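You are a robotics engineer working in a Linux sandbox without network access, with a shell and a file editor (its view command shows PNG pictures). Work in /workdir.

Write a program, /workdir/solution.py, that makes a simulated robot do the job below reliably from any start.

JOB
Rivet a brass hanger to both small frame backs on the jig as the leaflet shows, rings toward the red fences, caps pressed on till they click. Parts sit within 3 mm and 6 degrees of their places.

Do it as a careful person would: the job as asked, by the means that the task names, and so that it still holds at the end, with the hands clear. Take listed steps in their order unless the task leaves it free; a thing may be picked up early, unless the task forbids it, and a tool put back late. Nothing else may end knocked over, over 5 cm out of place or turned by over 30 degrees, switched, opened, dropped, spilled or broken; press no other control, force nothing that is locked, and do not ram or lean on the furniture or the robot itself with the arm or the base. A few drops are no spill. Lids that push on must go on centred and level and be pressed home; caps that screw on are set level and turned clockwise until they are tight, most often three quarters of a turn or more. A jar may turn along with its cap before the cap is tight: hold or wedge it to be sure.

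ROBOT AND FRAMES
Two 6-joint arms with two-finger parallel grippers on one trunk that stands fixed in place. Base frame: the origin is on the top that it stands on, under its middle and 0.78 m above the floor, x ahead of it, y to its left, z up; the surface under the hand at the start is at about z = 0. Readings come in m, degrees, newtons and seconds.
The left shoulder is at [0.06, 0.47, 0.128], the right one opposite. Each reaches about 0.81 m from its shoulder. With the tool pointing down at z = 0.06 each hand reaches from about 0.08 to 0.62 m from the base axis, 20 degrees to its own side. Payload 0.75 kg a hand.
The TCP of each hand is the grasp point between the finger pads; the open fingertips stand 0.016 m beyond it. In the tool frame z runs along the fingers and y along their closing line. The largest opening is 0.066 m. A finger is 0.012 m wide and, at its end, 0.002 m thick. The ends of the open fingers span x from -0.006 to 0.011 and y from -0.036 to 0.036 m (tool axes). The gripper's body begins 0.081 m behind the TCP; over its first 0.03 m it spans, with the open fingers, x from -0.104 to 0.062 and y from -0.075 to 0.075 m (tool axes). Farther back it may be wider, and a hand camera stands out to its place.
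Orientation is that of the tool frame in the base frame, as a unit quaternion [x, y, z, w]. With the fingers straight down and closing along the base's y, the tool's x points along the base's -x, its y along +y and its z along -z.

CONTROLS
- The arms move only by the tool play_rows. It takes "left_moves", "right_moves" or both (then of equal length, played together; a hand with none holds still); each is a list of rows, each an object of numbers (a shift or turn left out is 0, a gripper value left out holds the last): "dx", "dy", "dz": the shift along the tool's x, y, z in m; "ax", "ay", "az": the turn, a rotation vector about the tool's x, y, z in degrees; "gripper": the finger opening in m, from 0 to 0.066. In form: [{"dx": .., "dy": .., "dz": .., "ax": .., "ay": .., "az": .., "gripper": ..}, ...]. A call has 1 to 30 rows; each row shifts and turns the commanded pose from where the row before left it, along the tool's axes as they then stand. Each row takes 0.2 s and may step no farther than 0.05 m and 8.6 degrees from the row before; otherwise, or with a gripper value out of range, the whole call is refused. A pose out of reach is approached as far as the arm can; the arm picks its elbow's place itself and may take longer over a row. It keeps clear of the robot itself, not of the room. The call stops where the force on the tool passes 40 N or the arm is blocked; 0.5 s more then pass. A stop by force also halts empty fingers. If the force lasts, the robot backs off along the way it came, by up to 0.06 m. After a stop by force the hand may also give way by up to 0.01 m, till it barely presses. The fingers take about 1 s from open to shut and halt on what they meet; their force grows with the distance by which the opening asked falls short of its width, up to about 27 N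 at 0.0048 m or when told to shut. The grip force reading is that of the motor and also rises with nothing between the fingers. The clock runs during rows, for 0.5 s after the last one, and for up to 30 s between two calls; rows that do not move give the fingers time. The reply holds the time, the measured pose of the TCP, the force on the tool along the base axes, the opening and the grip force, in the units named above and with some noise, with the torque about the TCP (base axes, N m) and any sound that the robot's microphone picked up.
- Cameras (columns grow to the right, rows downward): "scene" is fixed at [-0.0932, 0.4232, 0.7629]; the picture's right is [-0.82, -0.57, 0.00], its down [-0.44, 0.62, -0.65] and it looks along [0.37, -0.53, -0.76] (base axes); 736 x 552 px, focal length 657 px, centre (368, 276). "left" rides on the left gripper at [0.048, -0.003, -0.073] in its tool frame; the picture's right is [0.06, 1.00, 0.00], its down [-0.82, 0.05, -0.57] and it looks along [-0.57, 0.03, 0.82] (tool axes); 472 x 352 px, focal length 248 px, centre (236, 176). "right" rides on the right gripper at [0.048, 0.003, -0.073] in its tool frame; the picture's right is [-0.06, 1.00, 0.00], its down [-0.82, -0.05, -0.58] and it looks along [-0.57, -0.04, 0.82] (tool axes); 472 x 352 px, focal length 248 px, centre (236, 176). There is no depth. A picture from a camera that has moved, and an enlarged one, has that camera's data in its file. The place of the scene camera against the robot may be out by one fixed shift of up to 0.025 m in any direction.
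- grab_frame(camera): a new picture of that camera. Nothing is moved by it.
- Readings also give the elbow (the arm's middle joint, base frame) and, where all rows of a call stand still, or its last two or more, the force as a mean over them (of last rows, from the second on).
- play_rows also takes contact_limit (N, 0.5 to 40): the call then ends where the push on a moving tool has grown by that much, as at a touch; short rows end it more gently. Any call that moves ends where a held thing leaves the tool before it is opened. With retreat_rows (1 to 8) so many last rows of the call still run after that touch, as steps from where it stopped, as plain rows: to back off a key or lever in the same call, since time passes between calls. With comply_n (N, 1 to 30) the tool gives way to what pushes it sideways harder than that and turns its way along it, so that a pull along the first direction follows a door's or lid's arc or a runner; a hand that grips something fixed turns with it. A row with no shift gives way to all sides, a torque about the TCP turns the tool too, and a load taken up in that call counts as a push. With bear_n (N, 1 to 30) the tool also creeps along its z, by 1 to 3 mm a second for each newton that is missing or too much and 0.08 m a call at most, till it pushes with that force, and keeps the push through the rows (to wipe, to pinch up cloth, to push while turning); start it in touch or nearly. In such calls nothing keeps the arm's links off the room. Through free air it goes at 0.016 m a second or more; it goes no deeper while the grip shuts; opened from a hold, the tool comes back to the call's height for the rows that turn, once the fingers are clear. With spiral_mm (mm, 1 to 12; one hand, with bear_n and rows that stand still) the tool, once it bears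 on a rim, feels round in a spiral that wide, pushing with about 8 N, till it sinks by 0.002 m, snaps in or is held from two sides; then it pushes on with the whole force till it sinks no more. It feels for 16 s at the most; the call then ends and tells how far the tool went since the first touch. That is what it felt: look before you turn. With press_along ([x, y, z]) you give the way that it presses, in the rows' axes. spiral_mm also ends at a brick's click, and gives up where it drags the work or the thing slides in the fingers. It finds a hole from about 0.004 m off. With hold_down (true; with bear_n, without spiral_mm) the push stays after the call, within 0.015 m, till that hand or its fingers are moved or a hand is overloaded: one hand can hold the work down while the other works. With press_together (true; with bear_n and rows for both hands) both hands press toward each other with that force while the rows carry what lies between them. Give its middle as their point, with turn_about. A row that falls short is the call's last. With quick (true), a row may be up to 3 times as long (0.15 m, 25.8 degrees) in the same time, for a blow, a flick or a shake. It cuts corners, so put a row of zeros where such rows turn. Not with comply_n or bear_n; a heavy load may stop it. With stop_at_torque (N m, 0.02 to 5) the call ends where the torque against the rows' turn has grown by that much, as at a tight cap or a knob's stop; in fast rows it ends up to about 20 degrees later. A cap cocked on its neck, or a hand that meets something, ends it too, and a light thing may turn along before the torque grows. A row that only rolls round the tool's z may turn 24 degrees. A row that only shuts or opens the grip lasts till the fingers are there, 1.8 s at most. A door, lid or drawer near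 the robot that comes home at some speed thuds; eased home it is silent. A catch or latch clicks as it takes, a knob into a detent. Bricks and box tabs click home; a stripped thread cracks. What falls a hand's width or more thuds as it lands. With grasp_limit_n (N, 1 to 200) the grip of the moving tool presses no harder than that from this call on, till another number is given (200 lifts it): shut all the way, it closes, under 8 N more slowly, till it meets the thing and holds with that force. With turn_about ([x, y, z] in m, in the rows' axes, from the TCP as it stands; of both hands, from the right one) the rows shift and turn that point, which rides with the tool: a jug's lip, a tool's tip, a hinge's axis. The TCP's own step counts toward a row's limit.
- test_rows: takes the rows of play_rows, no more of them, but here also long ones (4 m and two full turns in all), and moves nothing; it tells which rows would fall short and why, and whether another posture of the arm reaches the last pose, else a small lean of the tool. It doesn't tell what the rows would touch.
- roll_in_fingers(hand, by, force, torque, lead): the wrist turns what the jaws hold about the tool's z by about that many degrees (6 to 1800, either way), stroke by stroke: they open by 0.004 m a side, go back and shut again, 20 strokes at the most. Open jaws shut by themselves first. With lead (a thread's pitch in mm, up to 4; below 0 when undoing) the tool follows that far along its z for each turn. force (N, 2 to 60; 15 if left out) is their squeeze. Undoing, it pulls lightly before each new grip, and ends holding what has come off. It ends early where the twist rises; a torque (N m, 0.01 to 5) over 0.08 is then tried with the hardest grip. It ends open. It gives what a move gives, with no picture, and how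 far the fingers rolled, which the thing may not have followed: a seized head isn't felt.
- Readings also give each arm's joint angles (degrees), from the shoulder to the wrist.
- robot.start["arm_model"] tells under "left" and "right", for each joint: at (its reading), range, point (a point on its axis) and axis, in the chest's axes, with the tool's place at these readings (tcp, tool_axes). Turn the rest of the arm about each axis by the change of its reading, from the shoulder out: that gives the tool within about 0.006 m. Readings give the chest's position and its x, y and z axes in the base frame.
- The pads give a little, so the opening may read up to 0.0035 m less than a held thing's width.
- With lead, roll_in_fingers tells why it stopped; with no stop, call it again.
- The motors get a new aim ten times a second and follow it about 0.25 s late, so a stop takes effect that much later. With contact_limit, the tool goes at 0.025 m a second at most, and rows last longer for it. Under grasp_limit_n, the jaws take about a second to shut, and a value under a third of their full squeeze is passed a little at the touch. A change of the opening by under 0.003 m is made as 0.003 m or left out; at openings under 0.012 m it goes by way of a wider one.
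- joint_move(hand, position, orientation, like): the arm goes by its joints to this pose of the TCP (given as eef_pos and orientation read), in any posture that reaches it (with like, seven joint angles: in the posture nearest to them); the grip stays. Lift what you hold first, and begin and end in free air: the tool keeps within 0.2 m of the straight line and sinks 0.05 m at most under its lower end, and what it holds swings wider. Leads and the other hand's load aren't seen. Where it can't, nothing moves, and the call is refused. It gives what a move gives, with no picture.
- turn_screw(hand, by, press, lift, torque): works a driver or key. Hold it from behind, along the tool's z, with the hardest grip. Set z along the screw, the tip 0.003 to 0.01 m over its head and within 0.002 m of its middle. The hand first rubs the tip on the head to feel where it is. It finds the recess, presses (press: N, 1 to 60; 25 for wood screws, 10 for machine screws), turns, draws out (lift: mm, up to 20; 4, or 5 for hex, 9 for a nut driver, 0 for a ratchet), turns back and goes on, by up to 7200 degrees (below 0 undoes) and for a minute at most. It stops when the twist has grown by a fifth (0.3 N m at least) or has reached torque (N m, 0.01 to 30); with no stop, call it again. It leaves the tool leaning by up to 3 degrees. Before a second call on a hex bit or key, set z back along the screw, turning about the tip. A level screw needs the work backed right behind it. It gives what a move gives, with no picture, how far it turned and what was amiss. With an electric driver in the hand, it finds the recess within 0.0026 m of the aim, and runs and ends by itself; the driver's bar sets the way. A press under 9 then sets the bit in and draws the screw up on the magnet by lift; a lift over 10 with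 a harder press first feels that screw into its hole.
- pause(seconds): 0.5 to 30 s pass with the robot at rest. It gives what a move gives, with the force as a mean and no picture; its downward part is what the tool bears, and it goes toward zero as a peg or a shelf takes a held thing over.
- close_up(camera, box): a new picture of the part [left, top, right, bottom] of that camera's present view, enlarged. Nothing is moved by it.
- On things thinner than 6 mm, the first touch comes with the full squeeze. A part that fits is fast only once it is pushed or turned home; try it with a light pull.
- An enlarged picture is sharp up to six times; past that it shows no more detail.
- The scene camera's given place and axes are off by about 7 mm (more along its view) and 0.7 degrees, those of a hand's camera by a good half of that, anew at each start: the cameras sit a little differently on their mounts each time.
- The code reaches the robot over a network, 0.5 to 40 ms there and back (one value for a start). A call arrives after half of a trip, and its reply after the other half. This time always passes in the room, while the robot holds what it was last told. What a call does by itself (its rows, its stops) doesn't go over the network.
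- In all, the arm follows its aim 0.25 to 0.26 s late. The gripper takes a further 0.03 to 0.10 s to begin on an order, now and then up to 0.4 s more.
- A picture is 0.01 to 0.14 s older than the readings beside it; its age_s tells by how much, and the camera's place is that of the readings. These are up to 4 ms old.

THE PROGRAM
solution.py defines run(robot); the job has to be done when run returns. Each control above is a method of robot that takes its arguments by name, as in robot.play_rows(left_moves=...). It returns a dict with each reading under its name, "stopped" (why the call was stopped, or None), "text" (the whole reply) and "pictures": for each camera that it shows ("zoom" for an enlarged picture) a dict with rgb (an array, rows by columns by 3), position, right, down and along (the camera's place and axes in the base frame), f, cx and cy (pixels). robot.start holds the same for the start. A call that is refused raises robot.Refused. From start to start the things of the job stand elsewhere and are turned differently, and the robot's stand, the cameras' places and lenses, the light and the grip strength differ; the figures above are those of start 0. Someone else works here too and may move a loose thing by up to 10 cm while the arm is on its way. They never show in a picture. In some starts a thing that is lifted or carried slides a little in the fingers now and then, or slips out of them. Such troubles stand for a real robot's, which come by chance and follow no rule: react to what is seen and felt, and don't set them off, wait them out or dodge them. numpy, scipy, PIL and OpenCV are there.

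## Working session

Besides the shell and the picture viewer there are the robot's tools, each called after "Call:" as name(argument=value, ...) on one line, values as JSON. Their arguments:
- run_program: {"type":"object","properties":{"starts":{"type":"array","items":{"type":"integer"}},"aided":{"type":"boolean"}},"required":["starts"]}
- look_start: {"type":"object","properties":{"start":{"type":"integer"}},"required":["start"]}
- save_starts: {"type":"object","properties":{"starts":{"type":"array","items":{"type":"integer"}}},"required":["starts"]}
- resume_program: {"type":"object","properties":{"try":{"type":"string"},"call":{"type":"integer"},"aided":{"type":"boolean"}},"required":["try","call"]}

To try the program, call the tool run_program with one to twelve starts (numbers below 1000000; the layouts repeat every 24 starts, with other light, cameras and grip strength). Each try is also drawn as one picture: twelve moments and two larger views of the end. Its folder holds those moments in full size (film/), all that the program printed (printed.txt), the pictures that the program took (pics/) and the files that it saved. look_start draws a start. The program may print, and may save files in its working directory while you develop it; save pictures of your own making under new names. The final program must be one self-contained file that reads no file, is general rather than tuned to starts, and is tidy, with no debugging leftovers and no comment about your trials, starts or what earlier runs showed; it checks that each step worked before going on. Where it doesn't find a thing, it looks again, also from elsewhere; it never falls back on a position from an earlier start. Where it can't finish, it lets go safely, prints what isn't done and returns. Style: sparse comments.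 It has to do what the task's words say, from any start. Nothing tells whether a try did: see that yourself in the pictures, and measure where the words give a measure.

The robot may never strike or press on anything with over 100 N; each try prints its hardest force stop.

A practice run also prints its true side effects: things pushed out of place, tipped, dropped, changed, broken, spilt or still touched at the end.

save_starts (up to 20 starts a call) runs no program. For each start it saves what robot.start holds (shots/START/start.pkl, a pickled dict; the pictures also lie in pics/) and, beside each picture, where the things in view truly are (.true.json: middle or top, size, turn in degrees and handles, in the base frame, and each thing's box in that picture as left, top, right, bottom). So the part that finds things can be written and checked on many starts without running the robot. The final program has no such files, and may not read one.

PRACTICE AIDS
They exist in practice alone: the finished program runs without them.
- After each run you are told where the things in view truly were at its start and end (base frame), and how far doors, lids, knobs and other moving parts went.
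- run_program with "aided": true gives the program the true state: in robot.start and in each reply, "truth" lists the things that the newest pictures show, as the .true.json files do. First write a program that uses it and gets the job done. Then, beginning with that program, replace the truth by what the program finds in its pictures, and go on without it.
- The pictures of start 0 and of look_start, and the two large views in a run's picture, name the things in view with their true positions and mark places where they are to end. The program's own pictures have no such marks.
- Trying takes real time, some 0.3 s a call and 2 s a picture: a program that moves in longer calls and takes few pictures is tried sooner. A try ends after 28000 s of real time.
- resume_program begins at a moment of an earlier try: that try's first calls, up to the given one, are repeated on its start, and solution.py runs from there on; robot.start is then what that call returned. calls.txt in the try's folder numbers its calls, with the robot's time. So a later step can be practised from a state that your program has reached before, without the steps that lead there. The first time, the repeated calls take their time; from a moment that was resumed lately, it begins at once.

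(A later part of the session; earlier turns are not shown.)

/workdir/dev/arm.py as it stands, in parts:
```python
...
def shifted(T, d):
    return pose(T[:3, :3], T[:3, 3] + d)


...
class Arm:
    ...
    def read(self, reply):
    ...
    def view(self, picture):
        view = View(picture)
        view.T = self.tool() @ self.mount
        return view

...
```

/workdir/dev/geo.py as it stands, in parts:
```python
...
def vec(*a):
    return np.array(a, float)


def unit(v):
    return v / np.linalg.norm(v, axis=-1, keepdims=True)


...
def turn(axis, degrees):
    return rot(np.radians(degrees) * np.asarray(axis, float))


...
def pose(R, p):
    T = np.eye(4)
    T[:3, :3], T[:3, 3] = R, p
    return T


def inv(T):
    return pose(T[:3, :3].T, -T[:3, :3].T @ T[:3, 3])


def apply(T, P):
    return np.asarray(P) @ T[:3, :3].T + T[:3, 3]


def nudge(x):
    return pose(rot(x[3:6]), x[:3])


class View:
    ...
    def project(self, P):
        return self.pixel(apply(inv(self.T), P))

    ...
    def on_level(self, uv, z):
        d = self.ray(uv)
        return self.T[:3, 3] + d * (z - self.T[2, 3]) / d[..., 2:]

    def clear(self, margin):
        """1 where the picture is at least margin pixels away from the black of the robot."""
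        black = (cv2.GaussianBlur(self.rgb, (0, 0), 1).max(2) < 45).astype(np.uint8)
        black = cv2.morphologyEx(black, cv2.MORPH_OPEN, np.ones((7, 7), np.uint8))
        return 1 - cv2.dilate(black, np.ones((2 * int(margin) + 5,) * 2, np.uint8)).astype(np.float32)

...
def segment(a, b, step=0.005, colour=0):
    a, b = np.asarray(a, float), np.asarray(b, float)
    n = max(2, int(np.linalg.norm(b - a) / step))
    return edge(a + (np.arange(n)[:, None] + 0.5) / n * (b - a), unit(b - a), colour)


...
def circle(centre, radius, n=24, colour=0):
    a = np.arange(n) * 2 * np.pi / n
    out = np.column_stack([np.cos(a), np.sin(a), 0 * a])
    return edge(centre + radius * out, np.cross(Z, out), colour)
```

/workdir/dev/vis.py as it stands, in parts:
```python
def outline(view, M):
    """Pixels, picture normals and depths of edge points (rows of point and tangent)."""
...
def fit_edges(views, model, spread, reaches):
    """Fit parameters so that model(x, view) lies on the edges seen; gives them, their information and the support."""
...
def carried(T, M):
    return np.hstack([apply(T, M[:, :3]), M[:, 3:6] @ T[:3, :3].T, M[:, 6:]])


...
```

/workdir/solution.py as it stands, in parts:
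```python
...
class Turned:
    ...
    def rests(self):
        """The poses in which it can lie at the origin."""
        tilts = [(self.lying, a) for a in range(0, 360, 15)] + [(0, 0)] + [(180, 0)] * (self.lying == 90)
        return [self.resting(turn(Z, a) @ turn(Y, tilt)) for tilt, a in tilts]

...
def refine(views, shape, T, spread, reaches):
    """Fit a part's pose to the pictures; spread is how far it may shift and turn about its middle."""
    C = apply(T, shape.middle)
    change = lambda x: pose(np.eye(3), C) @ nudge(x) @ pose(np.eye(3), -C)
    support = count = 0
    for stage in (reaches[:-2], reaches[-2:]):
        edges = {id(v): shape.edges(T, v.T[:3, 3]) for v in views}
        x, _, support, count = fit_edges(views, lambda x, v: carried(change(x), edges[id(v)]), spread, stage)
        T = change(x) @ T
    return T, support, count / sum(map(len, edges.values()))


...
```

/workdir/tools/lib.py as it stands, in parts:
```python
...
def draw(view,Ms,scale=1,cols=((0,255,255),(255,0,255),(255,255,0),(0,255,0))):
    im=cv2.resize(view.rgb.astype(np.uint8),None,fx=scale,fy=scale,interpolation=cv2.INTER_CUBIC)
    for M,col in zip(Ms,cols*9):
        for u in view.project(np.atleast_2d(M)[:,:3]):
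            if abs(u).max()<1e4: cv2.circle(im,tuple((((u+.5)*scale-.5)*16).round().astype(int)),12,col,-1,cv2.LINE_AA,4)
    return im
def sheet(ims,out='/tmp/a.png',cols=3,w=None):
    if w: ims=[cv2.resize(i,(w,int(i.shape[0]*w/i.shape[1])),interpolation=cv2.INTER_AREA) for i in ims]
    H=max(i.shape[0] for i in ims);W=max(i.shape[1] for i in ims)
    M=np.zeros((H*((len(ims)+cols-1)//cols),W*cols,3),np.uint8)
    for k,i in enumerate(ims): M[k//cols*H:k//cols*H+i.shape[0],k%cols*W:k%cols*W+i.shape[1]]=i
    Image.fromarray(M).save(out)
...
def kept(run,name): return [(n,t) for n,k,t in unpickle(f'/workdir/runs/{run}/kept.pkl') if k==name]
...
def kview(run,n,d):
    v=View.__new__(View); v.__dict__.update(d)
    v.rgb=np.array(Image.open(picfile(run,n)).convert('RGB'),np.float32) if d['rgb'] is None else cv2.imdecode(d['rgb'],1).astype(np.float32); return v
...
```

Call:
run_program(starts=[3,11,17,20], aided=true)

```text
start 3: the program ran to its end; ended at 327 s after 126 calls; force stops 0; side effects: none; picture: runs/014_start3/film.png
truly, at the start (base frame, m): press rivet middle [0.176, 0.218, 0.019], turned 78.0 degrees; small frame back middle [0.285, 0.145, 0.05], turned -90.0 degrees; brass hanger middle [0.284, 0.242, 0.027], turned -90.0 degrees; press rivet middle [0.208, -0.418, 0.007], turned -84.0 degrees; small frame back middle [0.285, -0.265, 0.05], turned 90.0 degrees; brass hanger middle [0.284, -0.362, 0.027], turned -90.0 degrees; rivet cap middle [0.454, 0.124, 0.0], turned 76.0 degrees; rivet cap middle [0.403, -0.273, 0.017], turned 106.0 degrees; riveting jig middle [0.285, -0.06, 0.035], turned -90.0 degrees; riveting board middle [0.285, -0.06, 0.024], turned -90.0 degrees; rubber stamp middle [0.21, 0.34,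 0.039], turned -75.0 degrees; mortar crumb middle [0.437, 0.209, -0.004], turned -90.0 degrees; tile shard middle [0.391, 0.403, -0.004], turned -90.0 degrees; riveting leaflet middle [0.54, -0.16, 0.133], turned -90.0 degrees; tile shard middle [0.512, 0.118, -0.004], turned -90.0 degrees; mortar lump middle [0.397, 0.474, 0.004], turned -90.0 degrees
truly, at the end (base frame, m): press rivet middle [0.176, 0.218, 0.019], turned 78.0 degrees; small frame back middle [0.285, 0.145, 0.05], turned -90.0 degrees; brass hanger middle [0.284, 0.242, 0.027], turned -90.0 degrees; press rivet middle [0.208, -0.418, 0.007], turned -84.0 degrees; small frame back middle [0.285, -0.265, 0.05], turned 90.0 degrees; brass hanger middle [0.284, -0.362, 0.027], turned -90.0 degrees; rivet cap middle [0.454, 0.124, 0.0], turned 76.0 degrees; rivet cap middle [0.403, -0.273, 0.017], turned 106.0 degrees; rubber stamp middle [0.21, 0.34, 0.039], turned -75.0 degrees; tile shard middle [0.391, 0.403, -0.004], turned -90.0 degrees; wooden caddy middle [0.48, -0.523, 0.033], turned -65.0 degrees; picture hanger ring middle [0.506, -0.457, 0.02], turned to 26.2 degrees (shut 0.0, open 100.0); picture hanger middle [0.519, -0.459, 0.017], turned -90.0 degrees; picture hanger middle [0.525, -0.48, 0.01], turned -138.0 degrees; mortar crumb middle [0.437, 0.209, -0.004], turned -90.0 degrees; pencil stub middle [0.538, -0.582, 0.01], turned 119.0 degrees
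truly, parts that move: picture hanger ring turns from 0 (shut) to 100 (open) degrees: 26.2 at the start, 26.2 to 26.2 on the way, 26.2 at the end; picture hanger ring turns from 0 (shut) to 100 (open) degrees: 18.9 at the start, 18.9 to 18.9 on the way, 18.9 at the end; picture hanger ring turns from 0 (shut) to 100 (open) degrees: -14.2 at the start, -14.2 to -14.2 on the way, -14.2 at the end; picture hanger ring turns from 0 (shut) to 100 (open) degrees: 26.2 at the start, 26.2 to 26.2 on the way, 26.2 at the end

start 11: the program ran to its end; ended at 301 s after 124 calls; force stops 0; side effects: none; picture: runs/014_start11/film.png
truly, at the start (base frame, m): press rivet middle [0.154, 0.317, 0.005], turned 0.0 degrees; small frame back middle [0.285, 0.145, 0.05], turned -90.0 degrees; brass hanger middle [0.284, 0.242, 0.027], turned -90.0 degrees; press rivet middle [0.186, -0.269, 0.019], turned 96.0 degrees; small frame back middle [0.285, -0.265, 0.05], turned 90.0 degrees; brass hanger middle [0.284, -0.362, 0.027], turned -90.0 degrees; rivet cap middle [0.44, 0.263, -0.002], turned 116.0 degrees; rivet cap middle [0.351, -0.204, 0.017], turned -102.0 degrees; riveting jig middle [0.285, -0.06, 0.035], turned -90.0 degrees; riveting board middle [0.285, -0.06, 0.024], turned -90.0 degrees; riveting leaflet middle [0.54, -0.16, 0.133], turned -90.0 degrees; rubber stamp middle [0.21, 0.34, 0.039], turned -75.0 degrees; tile shard middle [0.512, 0.118, -0.004], turned -90.0 degrees; mortar crumb middle [0.437, 0.209, -0.004], turned -90.0 degrees; tile shard middle [0.391, 0.403, -0.004], turned -90.0 degrees; ink pad middle [0.24, 0.49, 0.008], turned -90.0 degrees
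truly, at the end (base frame, m): press rivet middle [0.154, 0.317, 0.005], turned 0.0 degrees; small frame back middle [0.285, 0.145, 0.05], turned -90.0 degrees; brass hanger middle [0.284, 0.242, 0.027], turned -90.0 degrees; press rivet middle [0.186, -0.269, 0.019], turned 96.0 degrees; small frame back middle [0.285, -0.265, 0.05], turned 90.0 degrees; brass hanger middle [0.284, -0.362, 0.027], turned -90.0 degrees; rivet cap middle [0.44, 0.263, -0.002], turned 116.0 degrees; rivet cap middle [0.351, -0.204, 0.017], turned -102.0 degrees; rubber stamp middle [0.221, 0.335, 0.039], turned -66.0 degrees; ink pad middle [0.24, 0.49, 0.008], turned -90.0 degrees; mortar lump middle [0.397, 0.474, 0.004], turned -90.0 degrees; wooden caddy middle [0.48, -0.523, 0.033], turned -65.0 degrees; picture hanger ring middle [0.506, -0.457, 0.02], turned to 26.2 degrees (shut 0.0, open 100.0); mortar crumb middle [0.475, 0.502, -0.005], turned -90.0 degrees; picture hanger middle [0.519, -0.459, 0.017], turned -90.0 degrees; wire spool middle [0.459, -0.591, 0.015], turned -70.0 degrees
truly, parts that move: picture hanger ring turns from 0 (shut) to 100 (open) degrees: 26.2 at the start, 26.2 to 26.2 on the way, 26.2 at the end

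start 17: the program ran to its end; ended at 307 s after 123 calls; force stops 0; side effects: none; picture: runs/014_start17/film.png
truly, at the start (base frame, m): press rivet middle [0.118, 0.06, 0.005], turned 4.0 degrees; small frame back middle [0.285, 0.145, 0.05], turned -90.0 degrees; brass hanger middle [0.284, 0.242, 0.027], turned -90.0 degrees; press rivet middle [0.173, -0.331, 0.019], turned -54.0 degrees; small frame back middle [0.285, -0.265, 0.05], turned 90.0 degrees; brass hanger middle [0.283, -0.362, 0.027], turned -90.0 degrees; rivet cap middle [0.357, 0.083, 0.017], turned 58.0 degrees; riveting jig middle [0.285, -0.06, 0.035], turned -90.0 degrees; riveting board middle [0.285, -0.06, 0.024], turned -90.0 degrees; riveting leaflet middle [0.54, -0.16, 0.133], turned -90.0 degrees; mortar crumb middle [0.437, 0.209, -0.004], turned -90.0 degrees; rubber stamp middle [0.21, 0.34, 0.039], turned -75.0 degrees; tile shard middle [0.512, 0.117, -0.004], turned -90.0 degrees; tile shard middle [0.391, 0.403, -0.004], turned -90.0 degrees; mortar lump middle [0.397, 0.474, 0.004], turned -90.0 degrees; ink pad middle [0.24, 0.49, 0.008], turned -90.0 degrees
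truly, at the end (base frame, m): press rivet middle [0.118, 0.06, 0.005], turned 4.0 degrees; small frame back middle [0.285, 0.145, 0.05], turned -90.0 degrees; brass hanger middle [0.284, 0.242, 0.027], turned -90.0 degrees; press rivet middle [0.173, -0.331, 0.019], turned -54.0 degrees; small frame back middle [0.285, -0.265, 0.05], turned 90.0 degrees; brass hanger middle [0.283, -0.362, 0.027], turned -90.0 degrees; rivet cap middle [0.357, 0.083, 0.017], turned 58.0 degrees; rivet cap middle [0.379, -0.327, 0.017], turned 19.0 degrees; rubber stamp middle [0.21, 0.34, 0.039], turned -75.0 degrees; tile shard middle [0.391, 0.403, -0.004], turned -90.0 degrees; split rivet middle [0.414, -0.516, 0.014], turned -159.0 degrees; wooden caddy middle [0.48, -0.523, 0.033], turned -66.0 degrees; picture hanger middle [0.519, -0.46, 0.017], turned -90.0 degrees; wire spool middle [0.459, -0.592, 0.015], turned -70.0 degrees; picture hanger middle [0.525, -0.48, 0.01], turned -138.0 degrees; mortar crumb middle [0.437, 0.209, -0.004], turned -90.0 degrees
truly, parts that move: picture hanger ring turns from 0 (shut) to 100 (open) degrees: 5.7 at the start, 5.7 to 5.7 on the way, 5.7 at the end; picture hanger ring turns from 0 (shut) to 100 (open) degrees: -6.7 at the start, -6.7 to -6.7 on the way, -6.7 at the end; picture hanger ring turns from 0 (shut) to 100 (open) degrees: 29.6 at the start, 29.6 to 29.6 on the way, 29.6 at the end

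start 20: the program ran to its end; ended at 278 s after 121 calls; force stops 0; side effects: none; picture: runs/014_start20/film.png
truly, at the start (base frame, m): press rivet middle [0.159, 0.236, 0.019], turned 38.0 degrees; small frame back middle [0.285, 0.145, 0.05], turned -90.0 degrees; brass hanger middle [0.284, 0.242, 0.027], turned -90.0 degrees; press rivet middle [0.319, -0.417, 0.007], turned 61.0 degrees; small frame back middle [0.285, -0.265, 0.05], turned 90.0 degrees; brass hanger middle [0.283, -0.362, 0.027], turned -90.0 degrees; rivet cap middle [0.356, 0.308, 0.0], turned 1.0 degrees; rivet cap middle [0.413, -0.042, 0.017], turned 34.0 degrees; riveting jig middle [0.285, -0.06, 0.035], turned -90.0 degrees; riveting board middle [0.285, -0.06, 0.024], turned -90.0 degrees; mortar crumb middle [0.437, 0.209, -0.004], turned -90.0 degrees; tile shard middle [0.391, 0.403, -0.004], turned -90.0 degrees; rubber stamp middle [0.21, 0.34, 0.039], turned -75.0 degrees; mortar lump middle [0.397, 0.474, 0.004], turned -90.0 degrees; riveting leaflet middle [0.54, -0.16, 0.133], turned -90.0 degrees; mortar lump middle [0.538, 0.439, 0.011], turned -90.0 degrees
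truly, at the end (base frame, m): press rivet middle [0.159, 0.236, 0.019], turned 38.0 degrees; small frame back middle [0.285, 0.145, 0.05], turned -90.0 degrees; brass hanger middle [0.284, 0.242, 0.027], turned -90.0 degrees; press rivet middle [0.319, -0.417, 0.007], turned 61.0 degrees; small frame back middle [0.285, -0.265, 0.05], turned 90.0 degrees; brass hanger middle [0.283, -0.362, 0.027], turned -90.0 degrees; rivet cap middle [0.356, 0.308, 0.0], turned 1.0 degrees; rivet cap middle [0.413, -0.042, 0.017], turned 34.0 degrees; rubber stamp middle [0.21, 0.34, 0.039], turned -75.0 degrees; ink pad middle [0.24, 0.49, 0.008], turned -90.0 degrees; tile shard middle [0.391, 0.403, -0.004], turned -90.0 degrees; split rivet middle [0.407, -0.475, 0.012], turned -97.0 degrees; mortar lump middle [0.397, 0.474, 0.004], turned -90.0 degrees; split rivet middle [0.418, -0.485, 0.012], turned -136.0 degrees; split rivet middle [0.422, -0.497, 0.014], turned 159.0 degrees; split rivet middle [0.425, -0.514, 0.012], turned 130.0 degrees
truly, parts that move: picture hanger ring turns from 0 (shut) to 100 (open) degrees: 26.2 at the start, 26.2 to 26.2 on the way, 26.2 at the end
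```

```bash
cd /workdir; ls runs; grep -v sight runs/*_start3/log.txt
```

```text
002_start1
004_start1
005_start1
006_start1
006_start7
007_start2
008_start7
009_start0
010_start0
011_start0
012_start0
013_start0
014_start11
014_start17
014_start20
014_start3
[25] right offsets [ 0.19 -0.35 -0.49 -2.44  1.23 -1.07] mount [-4.43  2.96 -8.24] [0.22 0.29 0.21] base [289.03 -63.88   3.25] [-0.08  0.63  0.69] band [0.11 0.6  0.23 0.1  0.09 0.11]
[26] resync right [ 0.87  0.26 -0.2  -0.99  0.48  1.19]
[32] resync left [-0.02 -0.47 -0.95 -0.02  0.74 -0.08]
[37] skip -25 70 -90
[40] resync left [ 0.26 -0.38 -0.09 -0.78  0.2   0.9 ]
[41] left offsets [-0.14  0.11 -0.12  3.7   1.04  1.54] mount [ 2.98 -0.31 -8.66] [ 0.07  0.04 -0.03] base [272.86 -66.39  -1.97] [-0.17 -0.1   0.99] band [0.1  0.48 0.24 0.09 0.1  0.11]
[42] resync left [ 1.32  0.46  0.11 -1.2   0.48  1.6 ]
[46] survey left [0.   0.29 0.26] 0.7473071086728144 6.321361780166626
[50] survey left [-0.15  0.19  0.26] 0.5690150577798531 5.129139423370361
[54] survey left [0.11 0.19 0.26] 0.39056285747636293 4.449361801147461
[58] survey left [0.01 0.4  0.26] 0.2536341963347731 5.56983757019043
[62] survey left [-0.15  0.19  0.26] 0.19690927512548156 3.7282662391662598
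[64] resync left [-0.02 -0.5  -0.17 -1.34  0.07  0.31]
[66] survey left [0.11 0.34 0.26] 0.1712217580950158 6.273166656494141
[68] resync left [-1.28 -0.23 -0.88  1.39  0.21 -1.61]
[70] survey left [-0.2   0.3   0.26] 0.14629610384031755 8.02320647239685
[87] survey right [ 0.01 -0.35  0.26] 0.7286438081772122 4.990087270736694
[91] survey right [-0.05 -0.14  0.26] 0.5277016613644399 4.841174125671387
[94] survey right [ 0.11 -0.19  0.26] 0.3889289501590669 3.0544962882995605
[97] resync right [ 0.09  0.69 -0.84 -1.3   0.54  0.49]
[99] survey right [ 0.   -0.4   0.26] 0.2715104701307884 9.790635585784912
[103] survey right [-0.15 -0.19  0.26] 0.21902671851066344 4.9284820556640625
[105] resync right [ 0.02 -0.22 -0.33 -0.94  0.1   0.33]
[107] survey right [ 0.06 -0.29  0.26] 0.19320654176976557 4.932754278182983
[110] resync right [-0.86 -0.03 -0.41  1.4   0.06 -1.21]
[112] survey right [-0.2  -0.19  0.26] 0.16836001413927187 6.235219717025757
[115] resync right [ 0.16  0.47  1.21 -0.59 -2.18  0.42]
```

```bash
cd /workdir; cat > /tmp/t4.py <<'E'
exec(open('/workdir/tools/lib.py').read())
ims=[]
for s in (3,11,17,20):
  run=f'014_start{s}'
  for n,(d,(o,P)) in kept(run,'close'):
    if 'hanger' in o['name'] and s!=3: continue
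    v=kview(run,n,d); im=draw(v,[P])[:,60:412].copy(); cv2.putText(im,f'{s}/{n}',(3,20),0,0.7,(255,255,0),2); ims.append(im)
sheet(ims,cols=7,w=270)
E
python3 /tmp/t4.py
```

```text
(no output)
```

View /tmp/a.png

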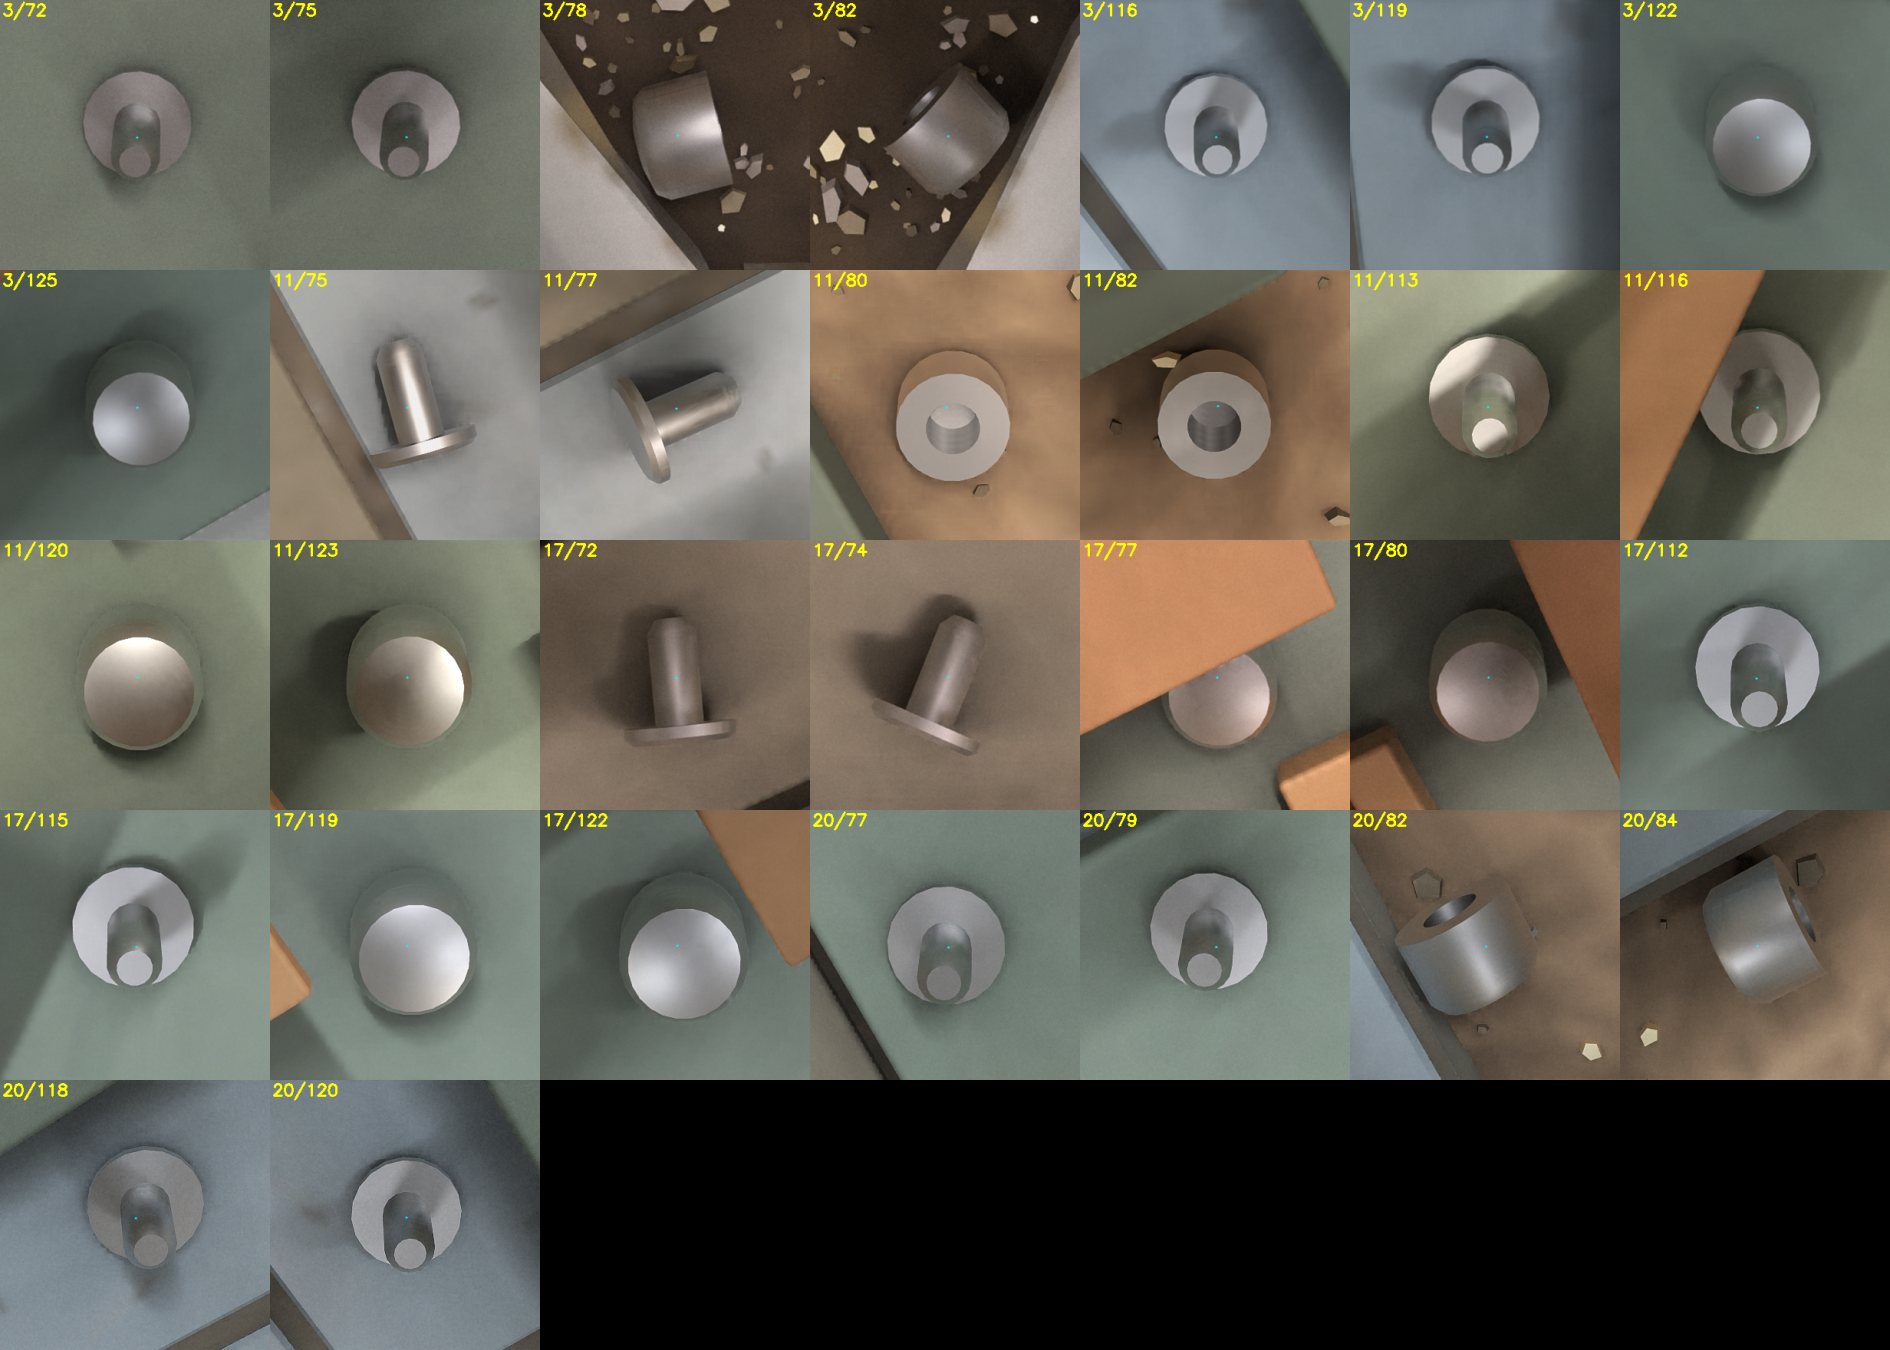

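```bash
cd /workdir; cat > dev/shapes.py <<'E'


class Turned:
    """A part with a round outline. Its rims are radius and height in mm, and the way that a flat face there looks."""

    def __init__(self, name, rims, waist, lying):
        self.name, self.waist, self.lying = name, waist, lying
        self.profile, self.faces = np.array(rims)[:, :2] / 1000, np.array(rims)[:, 2]
        self.middle, self.radius = vec(0, 0, self.profile[-1, 1] / 2), 0.011
        self.rims = [circle(vec(0, 0, z), r, 2 * int(4 + 3000 * r)) for r, z in self.profile]

    def edges(self, T, eye):
        """The edges that show; the sides mirror their surroundings, so rims of upward faces count more."""
        rows = [rim[::1 if face * T[2, 2] > 0.7 else 2] for rim, face in zip(self.rims, self.faces) if face or abs(T[2, 2]) < 0.7]
        eye = apply(inv(T), eye)
        rho, toward = np.hypot(*eye[:2]), np.arctan2(eye[1], eye[0])
        for (r0, z0), (r1, z1) in zip(self.profile, self.profile[1:]):
            ratio = (r0 + (eye[2] - z0) * (r1 - r0) / (z1 - z0)) / rho if z1 - z0 > 0.002 else 1
            for a in (toward + np.arccos(ratio), toward - np.arccos(ratio)) if abs(ratio) < 0.999 else ():
                out = vec(np.cos(a), np.sin(a), 0)
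                rows.append(segment(r0 * out + z0 * Z, r1 * out + z1 * Z, 0.0012 * np.linalg.norm(eye) / rho))
        M = np.vstack(rows)
        ray = M[:, None, :3] + np.geomspace(3e-4, 0.016, 12)[:, None] * unit(eye - M[:, None, :3])
        within = np.interp(ray[..., 2], *self.profile.T[::-1], -1, -1) - np.hypot(ray[..., 0], ray[..., 1])
        return carried(T, M[within.max(1) < 3e-5])

    def rests(self):
        """The poses in which it can lie at the origin."""
        tilts = [(self.lying, a) for a in range(0, 360, 12)] + [(0, 0)] + [(180, 0)] * (self.lying == 90)
        return [self.resting(turn(Z, a) @ turn(Y, tilt)) for tilt, a in tilts]

    def resting(self, R):
        return pose(R, -R @ self.middle * (1, 1, 0) - (np.vstack(self.rims)[:, :3] @ R[2]).min() * Z)


RIVET = Turned("rivet", [(6.4, 0, -1), (7, 0.5, 0), (7, 1.6, 1), (3, 1.6, 1), (3, 12.5, 0), (1.9, 14.5, 1)], 0.006, 110)
CAP = Turned("cap", [(3.3, 0, -1), (7, 0, -1), (7, 7, 0), (6, 9.4, 1)], 0.014, 90)


def shrunk(view, k):
    small = copy.copy(view)
    small.size = np.round(view.size * min(1, k))
    k = small.size[0] / view.size[0]
    small.f, small.c = view.f * k, (view.c + 0.5) * k - 0.5
    small.rgb = cv2.resize(view.rgb, tuple(small.size.astype(int)), interpolation=cv2.INTER_AREA)
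    return small


def edge_field(view):
    """Sharp edges as vectors of their doubled angle; soft shading and shadows drop out."""
    image = cv2.GaussianBlur(view.rgb, (0, 0), 0.7)
    gx, gy = (cv2.Sobel(image, cv2.CV_32F, *d) / 8 for d in ((1, 0), (0, 1)))
    power = (gx * gx + gy * gy).sum(2) + 1e-6
    ridge = np.maximum(np.sqrt(power) - cv2.GaussianBlur(np.sqrt(power), (0, 0), 2.5), 0) ** 2
    weight = ridge / (ridge + 1 + 2 * np.percentile(power, 25)) * view.clear(1) / power
    return np.dstack([(gx * gx - gy * gy).sum(2), (2 * gx * gy).sum(2)]) * weight[..., None]


def match(view, shape, anchors, rests, span):
    """Poses, best first, in which the outline follows the picture's edges, each within span of an anchor."""
    k = np.median(apply(inv(view.T), anchors)[:, 2]) / view.f / (shape.radius / 50)
    fine = shrunk(view, k)
    fine.rgb = cv2.GaussianBlur(edge_field(fine), (0, 0), max(0.5, 1.2 / max(1, k)))
    small = shrunk(fine, max(1, k) / 2)
    pad, found = 200, []
    field = np.pad(small.rgb, ((pad, pad), (pad, pad), (0, 0)))
    for P in anchors:
        n = min(60, int(span * small.f / apply(inv(view.T), P)[2]) + 1)
        windows = np.lib.stride_tricks.sliding_window_view(field, (2 * n + 1,) * 2, (0, 1))
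        for rest in rests:
            T = shifted(rest, P)
            uv, normal, _ = outline(small, shape.edges(T, view.T[:3, 3]))
            u, v = np.clip(np.round(uv).astype(int) + pad - n, 0, np.array(windows.shape[1::-1]) - 1).T
            weight = np.column_stack([normal[:, 0] ** 2 - normal[:, 1] ** 2, 2 * normal.prod(1)]).astype(np.float32)
            score = np.tensordot(weight, windows[v, u], 2) / len(u)
            C = apply(T, shape.middle)
            shift = np.array(np.unravel_index(score.argmax(), score.shape))[::-1] - n
            found.append((score.max(), shifted(T, small.on_level(small.project(C) + shift, C[2]) - C)))
    return sorted(found, key=lambda f: -f[0])


def refine(views, shape, T, spread, reaches):
    """Fit a part's pose to the pictures; spread is how far it may shift and turn about its middle."""
    C = apply(T, shape.middle)
    change = lambda x: pose(np.eye(3), C) @ nudge(x) @ pose(np.eye(3), -C)
    for stage in (reaches[:-2], reaches[-2:]):
        edges = {id(v): shape.edges(T, v.T[:3, 3]) for v in views}
        x, _, support, count = fit_edges(views, lambda x, v: carried(change(x), edges[id(v)]), spread, stage)
        T = change(x) @ T
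    return T, support, count / sum(map(len, edges.values()))
E
cat > /tmp/t6.py <<'E'
import os; os.environ['MODS']='geo const arm vis plan shapes'
exec(open('/workdir/tools/lib.py').read())
import time
ims=[];out=[]
for s in (3,11,17,20):
  run=f'014_start{s}'
  for n,(d,(o,P)) in kept(run,'close'):
    if 'hanger' in o['name']: continue
    v=kview(run,n,d); shape=CAP if 'cap' in o['name'] else RIVET
    t=time.time()
    A=vec(P[0]+0.004,P[1]-0.003,0.012 if P[2]>0.012 else 0)
    f=match(v,shape,[A],shape.rests(),0.012); sc,T=f[0]
    other=RIVET if shape is CAP else CAP
    T2,sup,cnt=refine([v],shape,T,[.002,.002,.005,.02,.02,.2],(8,6,4,3,2,2))
    print(s,n,shape.name,o['tilt'],[round(float(x[0]),2) for x in f[:3]],'other',round(match(v,other,[A],other.rests(),0.012)[0][0],2),round(sup,2),(apply(T2,shape.middle)-P)*1e3,T2[:3,2],round(time.time()-t,2))
    u=v.project(P).astype(int)*2; im=draw(v,[shape.edges(T2,v.T[:3,3])],2); ims.append(im[u[1]-240:u[1]+240,u[0]-240:u[0]+240])
    out.append((s,n,shape.name,T2,P))
pickle.dump(out,open('/tmp/close.pkl','wb'))
sheet(ims,cols=7,w=270)
E
python3 /tmp/t6.py
```

```text
3 72 rivet 0 [0.44, 0.14, 0.14] other 0.3 0.87 [-0.25 -0.28  0.27] [0.01 0.01 1.  ] 0.14
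3 75 rivet 0 [0.46, 0.2, 0.19] other 0.41 0.87 [ 0.04 -0.23  0.69] [-0.01  0.    1.  ] 0.13
3 78 cap 87 [0.32, 0.28, 0.19] other 0.18 0.4 [1.43 1.6  7.03] [-0.98  0.21  0.04] 0.13
3 82 cap 87 [0.18, 0.16, 0.15] other 0.2 0.31 [-0.26 -2.59  7.06] [-0.98  0.2   0.02] 0.15
3 116 rivet 0 [0.53, 0.17, 0.16] other 0.39 0.88 [ 0.41 -0.23  0.23] [-0.01  0.01  1.  ] 0.19
3 119 rivet 0 [0.5, 0.18, 0.16] other 0.45 0.81 [ 0.07 -0.08  0.21] [-0.01  0.    1.  ] 0.13
3 122 cap 0 [0.47, 0.21, 0.16] other 0.19 0.82 [ 0.54  0.04 -0.41] [-0.   -0.01  1.  ] 0.12
3 125 cap 0 [0.45, 0.15, 0.13] other 0.18 0.95 [ 0.12  0.36 -0.15] [ 0. -0.  1.] 0.13
11 75 rivet 110 [0.21, 0.2, 0.19] other 0.31 0.54 [ 0.89  0.75 -0.38] [ 0.16  0.93 -0.34] 0.12
11 77 rivet 110 [0.23, 0.2, 0.19] other 0.16 0.28 [-6.21  4.92  4.08] [-0.95 -0.02 -0.33] 0.13
11 80 cap 180 [0.47, 0.3, 0.2] other 0.34 0.88 [ 0.59 -0.58  1.38] [ 0.  0. -1.] 0.13
11 82 cap 180 [0.56, 0.3, 0.22] other 0.37 0.95 [ 0.14 -0.58  1.21] [-0. -0. -1.] 0.13
11 113 rivet 0 [0.39, 0.18, 0.18] other 0.39 0.9 [ 0.56 -0.2   0.79] [-0.01  0.01  1.  ] 0.12
11 116 rivet 0 [0.39, 0.16, 0.13] other 0.3 0.79 [-0.18 -0.07  0.75] [ 0.   -0.01  1.  ] 0.12
11 120 cap 0 [0.33, 0.22, 0.16] other 0.21 0.43 [0.47 0.48 3.66] [0.01 0.02 1.  ] 0.12
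11 123 cap 0 [0.28, 0.14, 0.14] other 0.18 0.75 [0.15 0.1  0.18] [0.01 0.   1.  ] 0.12
17 72 rivet 110 [0.24, 0.18, 0.15] other 0.28 0.53 [ 0.2  -0.18 -0.45] [-0.87  0.33 -0.36] 0.12
17 74 rivet 110 [0.28, 0.2, 0.18] other 0.21 0.51 [-0.8  -0.18  1.83] [-0.88  0.34 -0.33] 0.12
17 77 cap 0 [0.32, 0.16, 0.15] other 0.19 0.57 [-0.09 -0.76  0.2 ] [-0. -0.  1.] 0.12
17 80 cap 0 [0.38, 0.16, 0.15] other 0.16 0.89 [ 0.17 -0.21 -0.07] [0. 0. 1.] 0.13
17 112 rivet 0 [0.5, 0.21, 0.18] other 0.42 0.89 [ 0.62 -0.2   0.72] [-0.01  0.01  1.  ] 0.12
17 115 rivet 0 [0.45, 0.15, 0.15] other 0.28 0.9 [ 0.46 -0.21  0.66] [ 0.   -0.01  1.  ] 0.12
17 119 cap 0 [0.45, 0.21, 0.18] other 0.21 0.91 [ 0.64 -0.01  0.52] [-0.  0.  1.] 0.13
17 122 cap 0 [0.42, 0.17, 0.15] other 0.19 0.93 [0.7  0.33 0.38] [ 0. -0.  1.] 0.12
20 77 rivet 0 [0.42, 0.22, 0.15] other 0.3 0.93 [-0.88 -0.96  1.55] [ 0.01 -0.    1.  ] 0.12
20 79 rivet 0 [0.45, 0.17, 0.17] other 0.4 0.91 [-0.77 -0.74  1.51] [-0.01  0.    1.  ] 0.12
20 82 cap 90 [0.18, 0.16, 0.13] other 0.15 0.64 [-1.11  1.57  3.34] [ 0.02 -1.   -0.  ] 0.12
20 84 cap 90 [0.13, 0.13, 0.13] other 0.11 0.24 [-5.32  2.68  4.36] [0.12 0.99 0.01] 0.12
20 118 rivet 0 [0.4, 0.18, 0.17] other 0.34 0.93 [ 0.88 -1.16  0.87] [0.   0.01 1.  ] 0.12
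20 120 rivet 0 [0.44, 0.2, 0.19] other 0.4 0.92 [ 1.17 -0.58  1.25] [-0.01  0.01  1.  ] 0.12
```

```bash
cd /workdir; ls; ls dev tools runs; wc -l dev/*.py; cat tools/mk.sh; cat dev/geo.py dev/const.py dev/dbg.py
```

```text
__pycache__
dev
pics
runs
shots
solution.py
start0
tools
dev:
arm.py
arm0.py
base0.py
const.py
dbg.py
geo.py
plan.py
search.py
setup.py
shapes.py
vis.py
x1.py
x2.py
x3.py

runs:
002_start1
004_start1
005_start1
006_start1
006_start7
007_start2
008_start7
009_start0
010_start0
011_start0
012_start0
013_start0
014_start11
014_start17
014_start20
014_start3

tools:
ba.py
c.py
calfit.py
kin.py
lib.py
mk.sh
mont.py
truth.py
  253 dev/arm.py
   44 dev/arm0.py
   46 dev/base0.py
    8 dev/const.py
   42 dev/dbg.py
  112 dev/geo.py
  118 dev/plan.py
   40 dev/search.py
   51 dev/setup.py
   90 dev/shapes.py
  121 dev/vis.py
   37 dev/x1.py
   24 dev/x2.py
   31 dev/x3.py
 1017 total
#!/bin/bash
cd /workdir/dev; cat geo.py const.py dbg.py arm.py vis.py plan.py setup.py "$@" > ../solution.py; python3 -m py_compile ../solution.py
import copy

import cv2
import numpy as np
from scipy.optimize import least_squares
from scipy.spatial.transform import Rotation

X, Y, Z = np.eye(3)


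def vec(*a):
    return np.array(a, float)


def unit(v):
    return v / np.linalg.norm(v, axis=-1, keepdims=True)


def rot(v):
    return Rotation.from_rotvec(v).as_matrix()


def turn(axis, degrees):
    return rot(np.radians(degrees) * np.asarray(axis, float))


def rotvec(R):
    return Rotation.from_matrix(R).as_rotvec()


def pose(R, p):
    T = np.eye(4)
    T[:3, :3], T[:3, 3] = R, p
    return T


def inv(T):
    return pose(T[:3, :3].T, -T[:3, :3].T @ T[:3, 3])


def apply(T, P):
    return np.asarray(P) @ T[:3, :3].T + T[:3, 3]


def nudge(x):
    return pose(rot(x[3:6]), x[:3])


class View:
    """A picture with its camera pose T (camera to base frame)."""

    def __init__(self, picture):
        axes = np.column_stack([picture[k] for k in ("right", "down", "along")])
        u, _, vt = np.linalg.svd(axes)
        self.T = pose(u @ vt, picture["position"])
        self.f = picture["f"]
        self.c = vec(picture["cx"] - 0.5, picture["cy"] - 0.5)
        self.rgb = np.asarray(picture["rgb"], np.float32)
        self.size = vec(*self.rgb.shape[1::-1])

    def pixel(self, C):
        return self.c + self.f * C[..., :2] / np.maximum(C[..., 2:], 1e-3)

    def project(self, P):
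        return self.pixel(apply(inv(self.T), P))

    def ray(self, uv):
        d = (np.asarray(uv, float) - self.c) / self.f
        return np.concatenate([d, np.ones_like(d[..., :1])], -1) @ self.T[:3, :3].T

    def on_level(self, uv, z):
        d = self.ray(uv)
        return self.T[:3, 3] + d * (z - self.T[2, 3]) / d[..., 2:]

    def clear(self, margin):
        """1 where the picture is at least margin pixels away from the black of the robot."""
        black = (cv2.GaussianBlur(self.rgb, (0, 0), 1).max(2) < 45).astype(np.uint8)
        black = cv2.morphologyEx(black, cv2.MORPH_OPEN, np.ones((7, 7), np.uint8))
        return 1 - cv2.dilate(black, np.ones((2 * int(margin) + 5,) * 2, np.uint8)).astype(np.float32)

    def inside(self, uv, margin=2):
        return np.all((uv > margin) & (uv < self.size - 1 - margin), -1)


def sample(image, uv):
    flat = np.asarray(uv, np.float32).reshape(-1, 2)
    pad = -len(flat) % 1024
    grid = np.vstack([flat, np.zeros((pad, 2), np.float32)]).reshape(-1, 1024, 2)
    out = cv2.remap(image, grid, None, cv2.INTER_LINEAR, borderMode=cv2.BORDER_REPLICATE)
    return out.reshape((-1,) + image.shape[2:])[:len(flat)].reshape(uv.shape[:-1] + image.shape[2:])


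def edge(points, tangents, colour):
    """Rows of point, tangent and the way the colour changes toward the tangent's left (zero: any way)."""
    return np.hstack([points, np.broadcast_to(tangents, points.shape), np.broadcast_to(colour, points.shape)])


def segment(a, b, step=0.005, colour=0):
    a, b = np.asarray(a, float), np.asarray(b, float)
    n = max(2, int(np.linalg.norm(b - a) / step))
    return edge(a + (np.arange(n)[:, None] + 0.5) / n * (b - a), unit(b - a), colour)


def rectangle(x0, x1, y0, y1, z, step=0.005, colour=0):
    c = [(x0, y0, z), (x1, y0, z), (x1, y1, z), (x0, y1, z)]
    return np.vstack([segment(c[i], c[(i + 1) % 4], step, colour) for i in range(4)])


def circle(centre, radius, n=24, colour=0):
    a = np.arange(n) * 2 * np.pi / n
    out = np.column_stack([np.cos(a), np.sin(a), 0 * a])
    return edge(centre + radius * out, np.cross(Z, out), colour)

# Lengths in metres. The working frame has its origin on the table under the jig's middle, x toward the fences.
BOARD_Z, ANVIL_Z, ANVIL_Y, ANVIL_HALF = 0.012, 0.048, 0.064, 0.028
POCKET_X, POCKET_R = 0.04, 0.0077
STAND_Y, POST_Y = 0.205, 0.302
TIP = vec(0.003, 0, 0.016)
STEEL, RED = unit(vec(-0.6, 0.3, 1)), unit(vec(1, -0.7, -0.3))
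OPEN = 0.066


import pickle, time, traceback
np.set_printoptions(precision=2, suppress=True, linewidth=200)
LOGFILE, RECORD = [], []
def log(*a):
    if not LOGFILE: LOGFILE.append(open('log.txt', 'w'))
    print(f"[{len(RECORD)}]", *a, file=LOGFILE[0], flush=True)


class Recorder:
    def __init__(self, robot):
        self.robot, self.start, self.Refused, self.truth = robot, robot.start, robot.Refused, robot.start.get("truth")
        self.file = open("record.pkl", "wb")
        pickle.dump(robot.start, self.file)

    def __getattr__(self, name):
        def call(**k):
            reply = getattr(self.robot, name)(**k)
            RECORD.append(name)
            light = dict(reply, pictures={n: dict(p, rgb=None) for n, p in (reply.get("pictures") or {}).items()})
            pickle.dump((name, k, light), self.file); self.file.flush()
            self.truth = reply.get("truth") or self.truth
            return reply
        return call


def keep(name, thing):
    with open("kept.pkl", "ab") as f:
        pickle.dump((len(RECORD), name, thing), f)


def keep_view(name, view, extra=None):
    keep(name, (dict(vars(view), rgb=cv2.imencode('.png', view.rgb.astype(np.uint8))[1]), extra))


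KNOWN = {}
def true_things(robot, *names):
    jig = np.array([o for o in robot.start["truth"] if o["name"] == "riveting jig"][0]["centre"]) * (1, 1, 0)
    for o in robot.start["truth"] * (not KNOWN) + robot.truth:
        KNOWN[o["name"], tuple(np.round(o["centre"], 2))] = o
    return [(o, np.array(o["centre"]) - jig) for o in KNOWN.values() if o["name"] in names]
```

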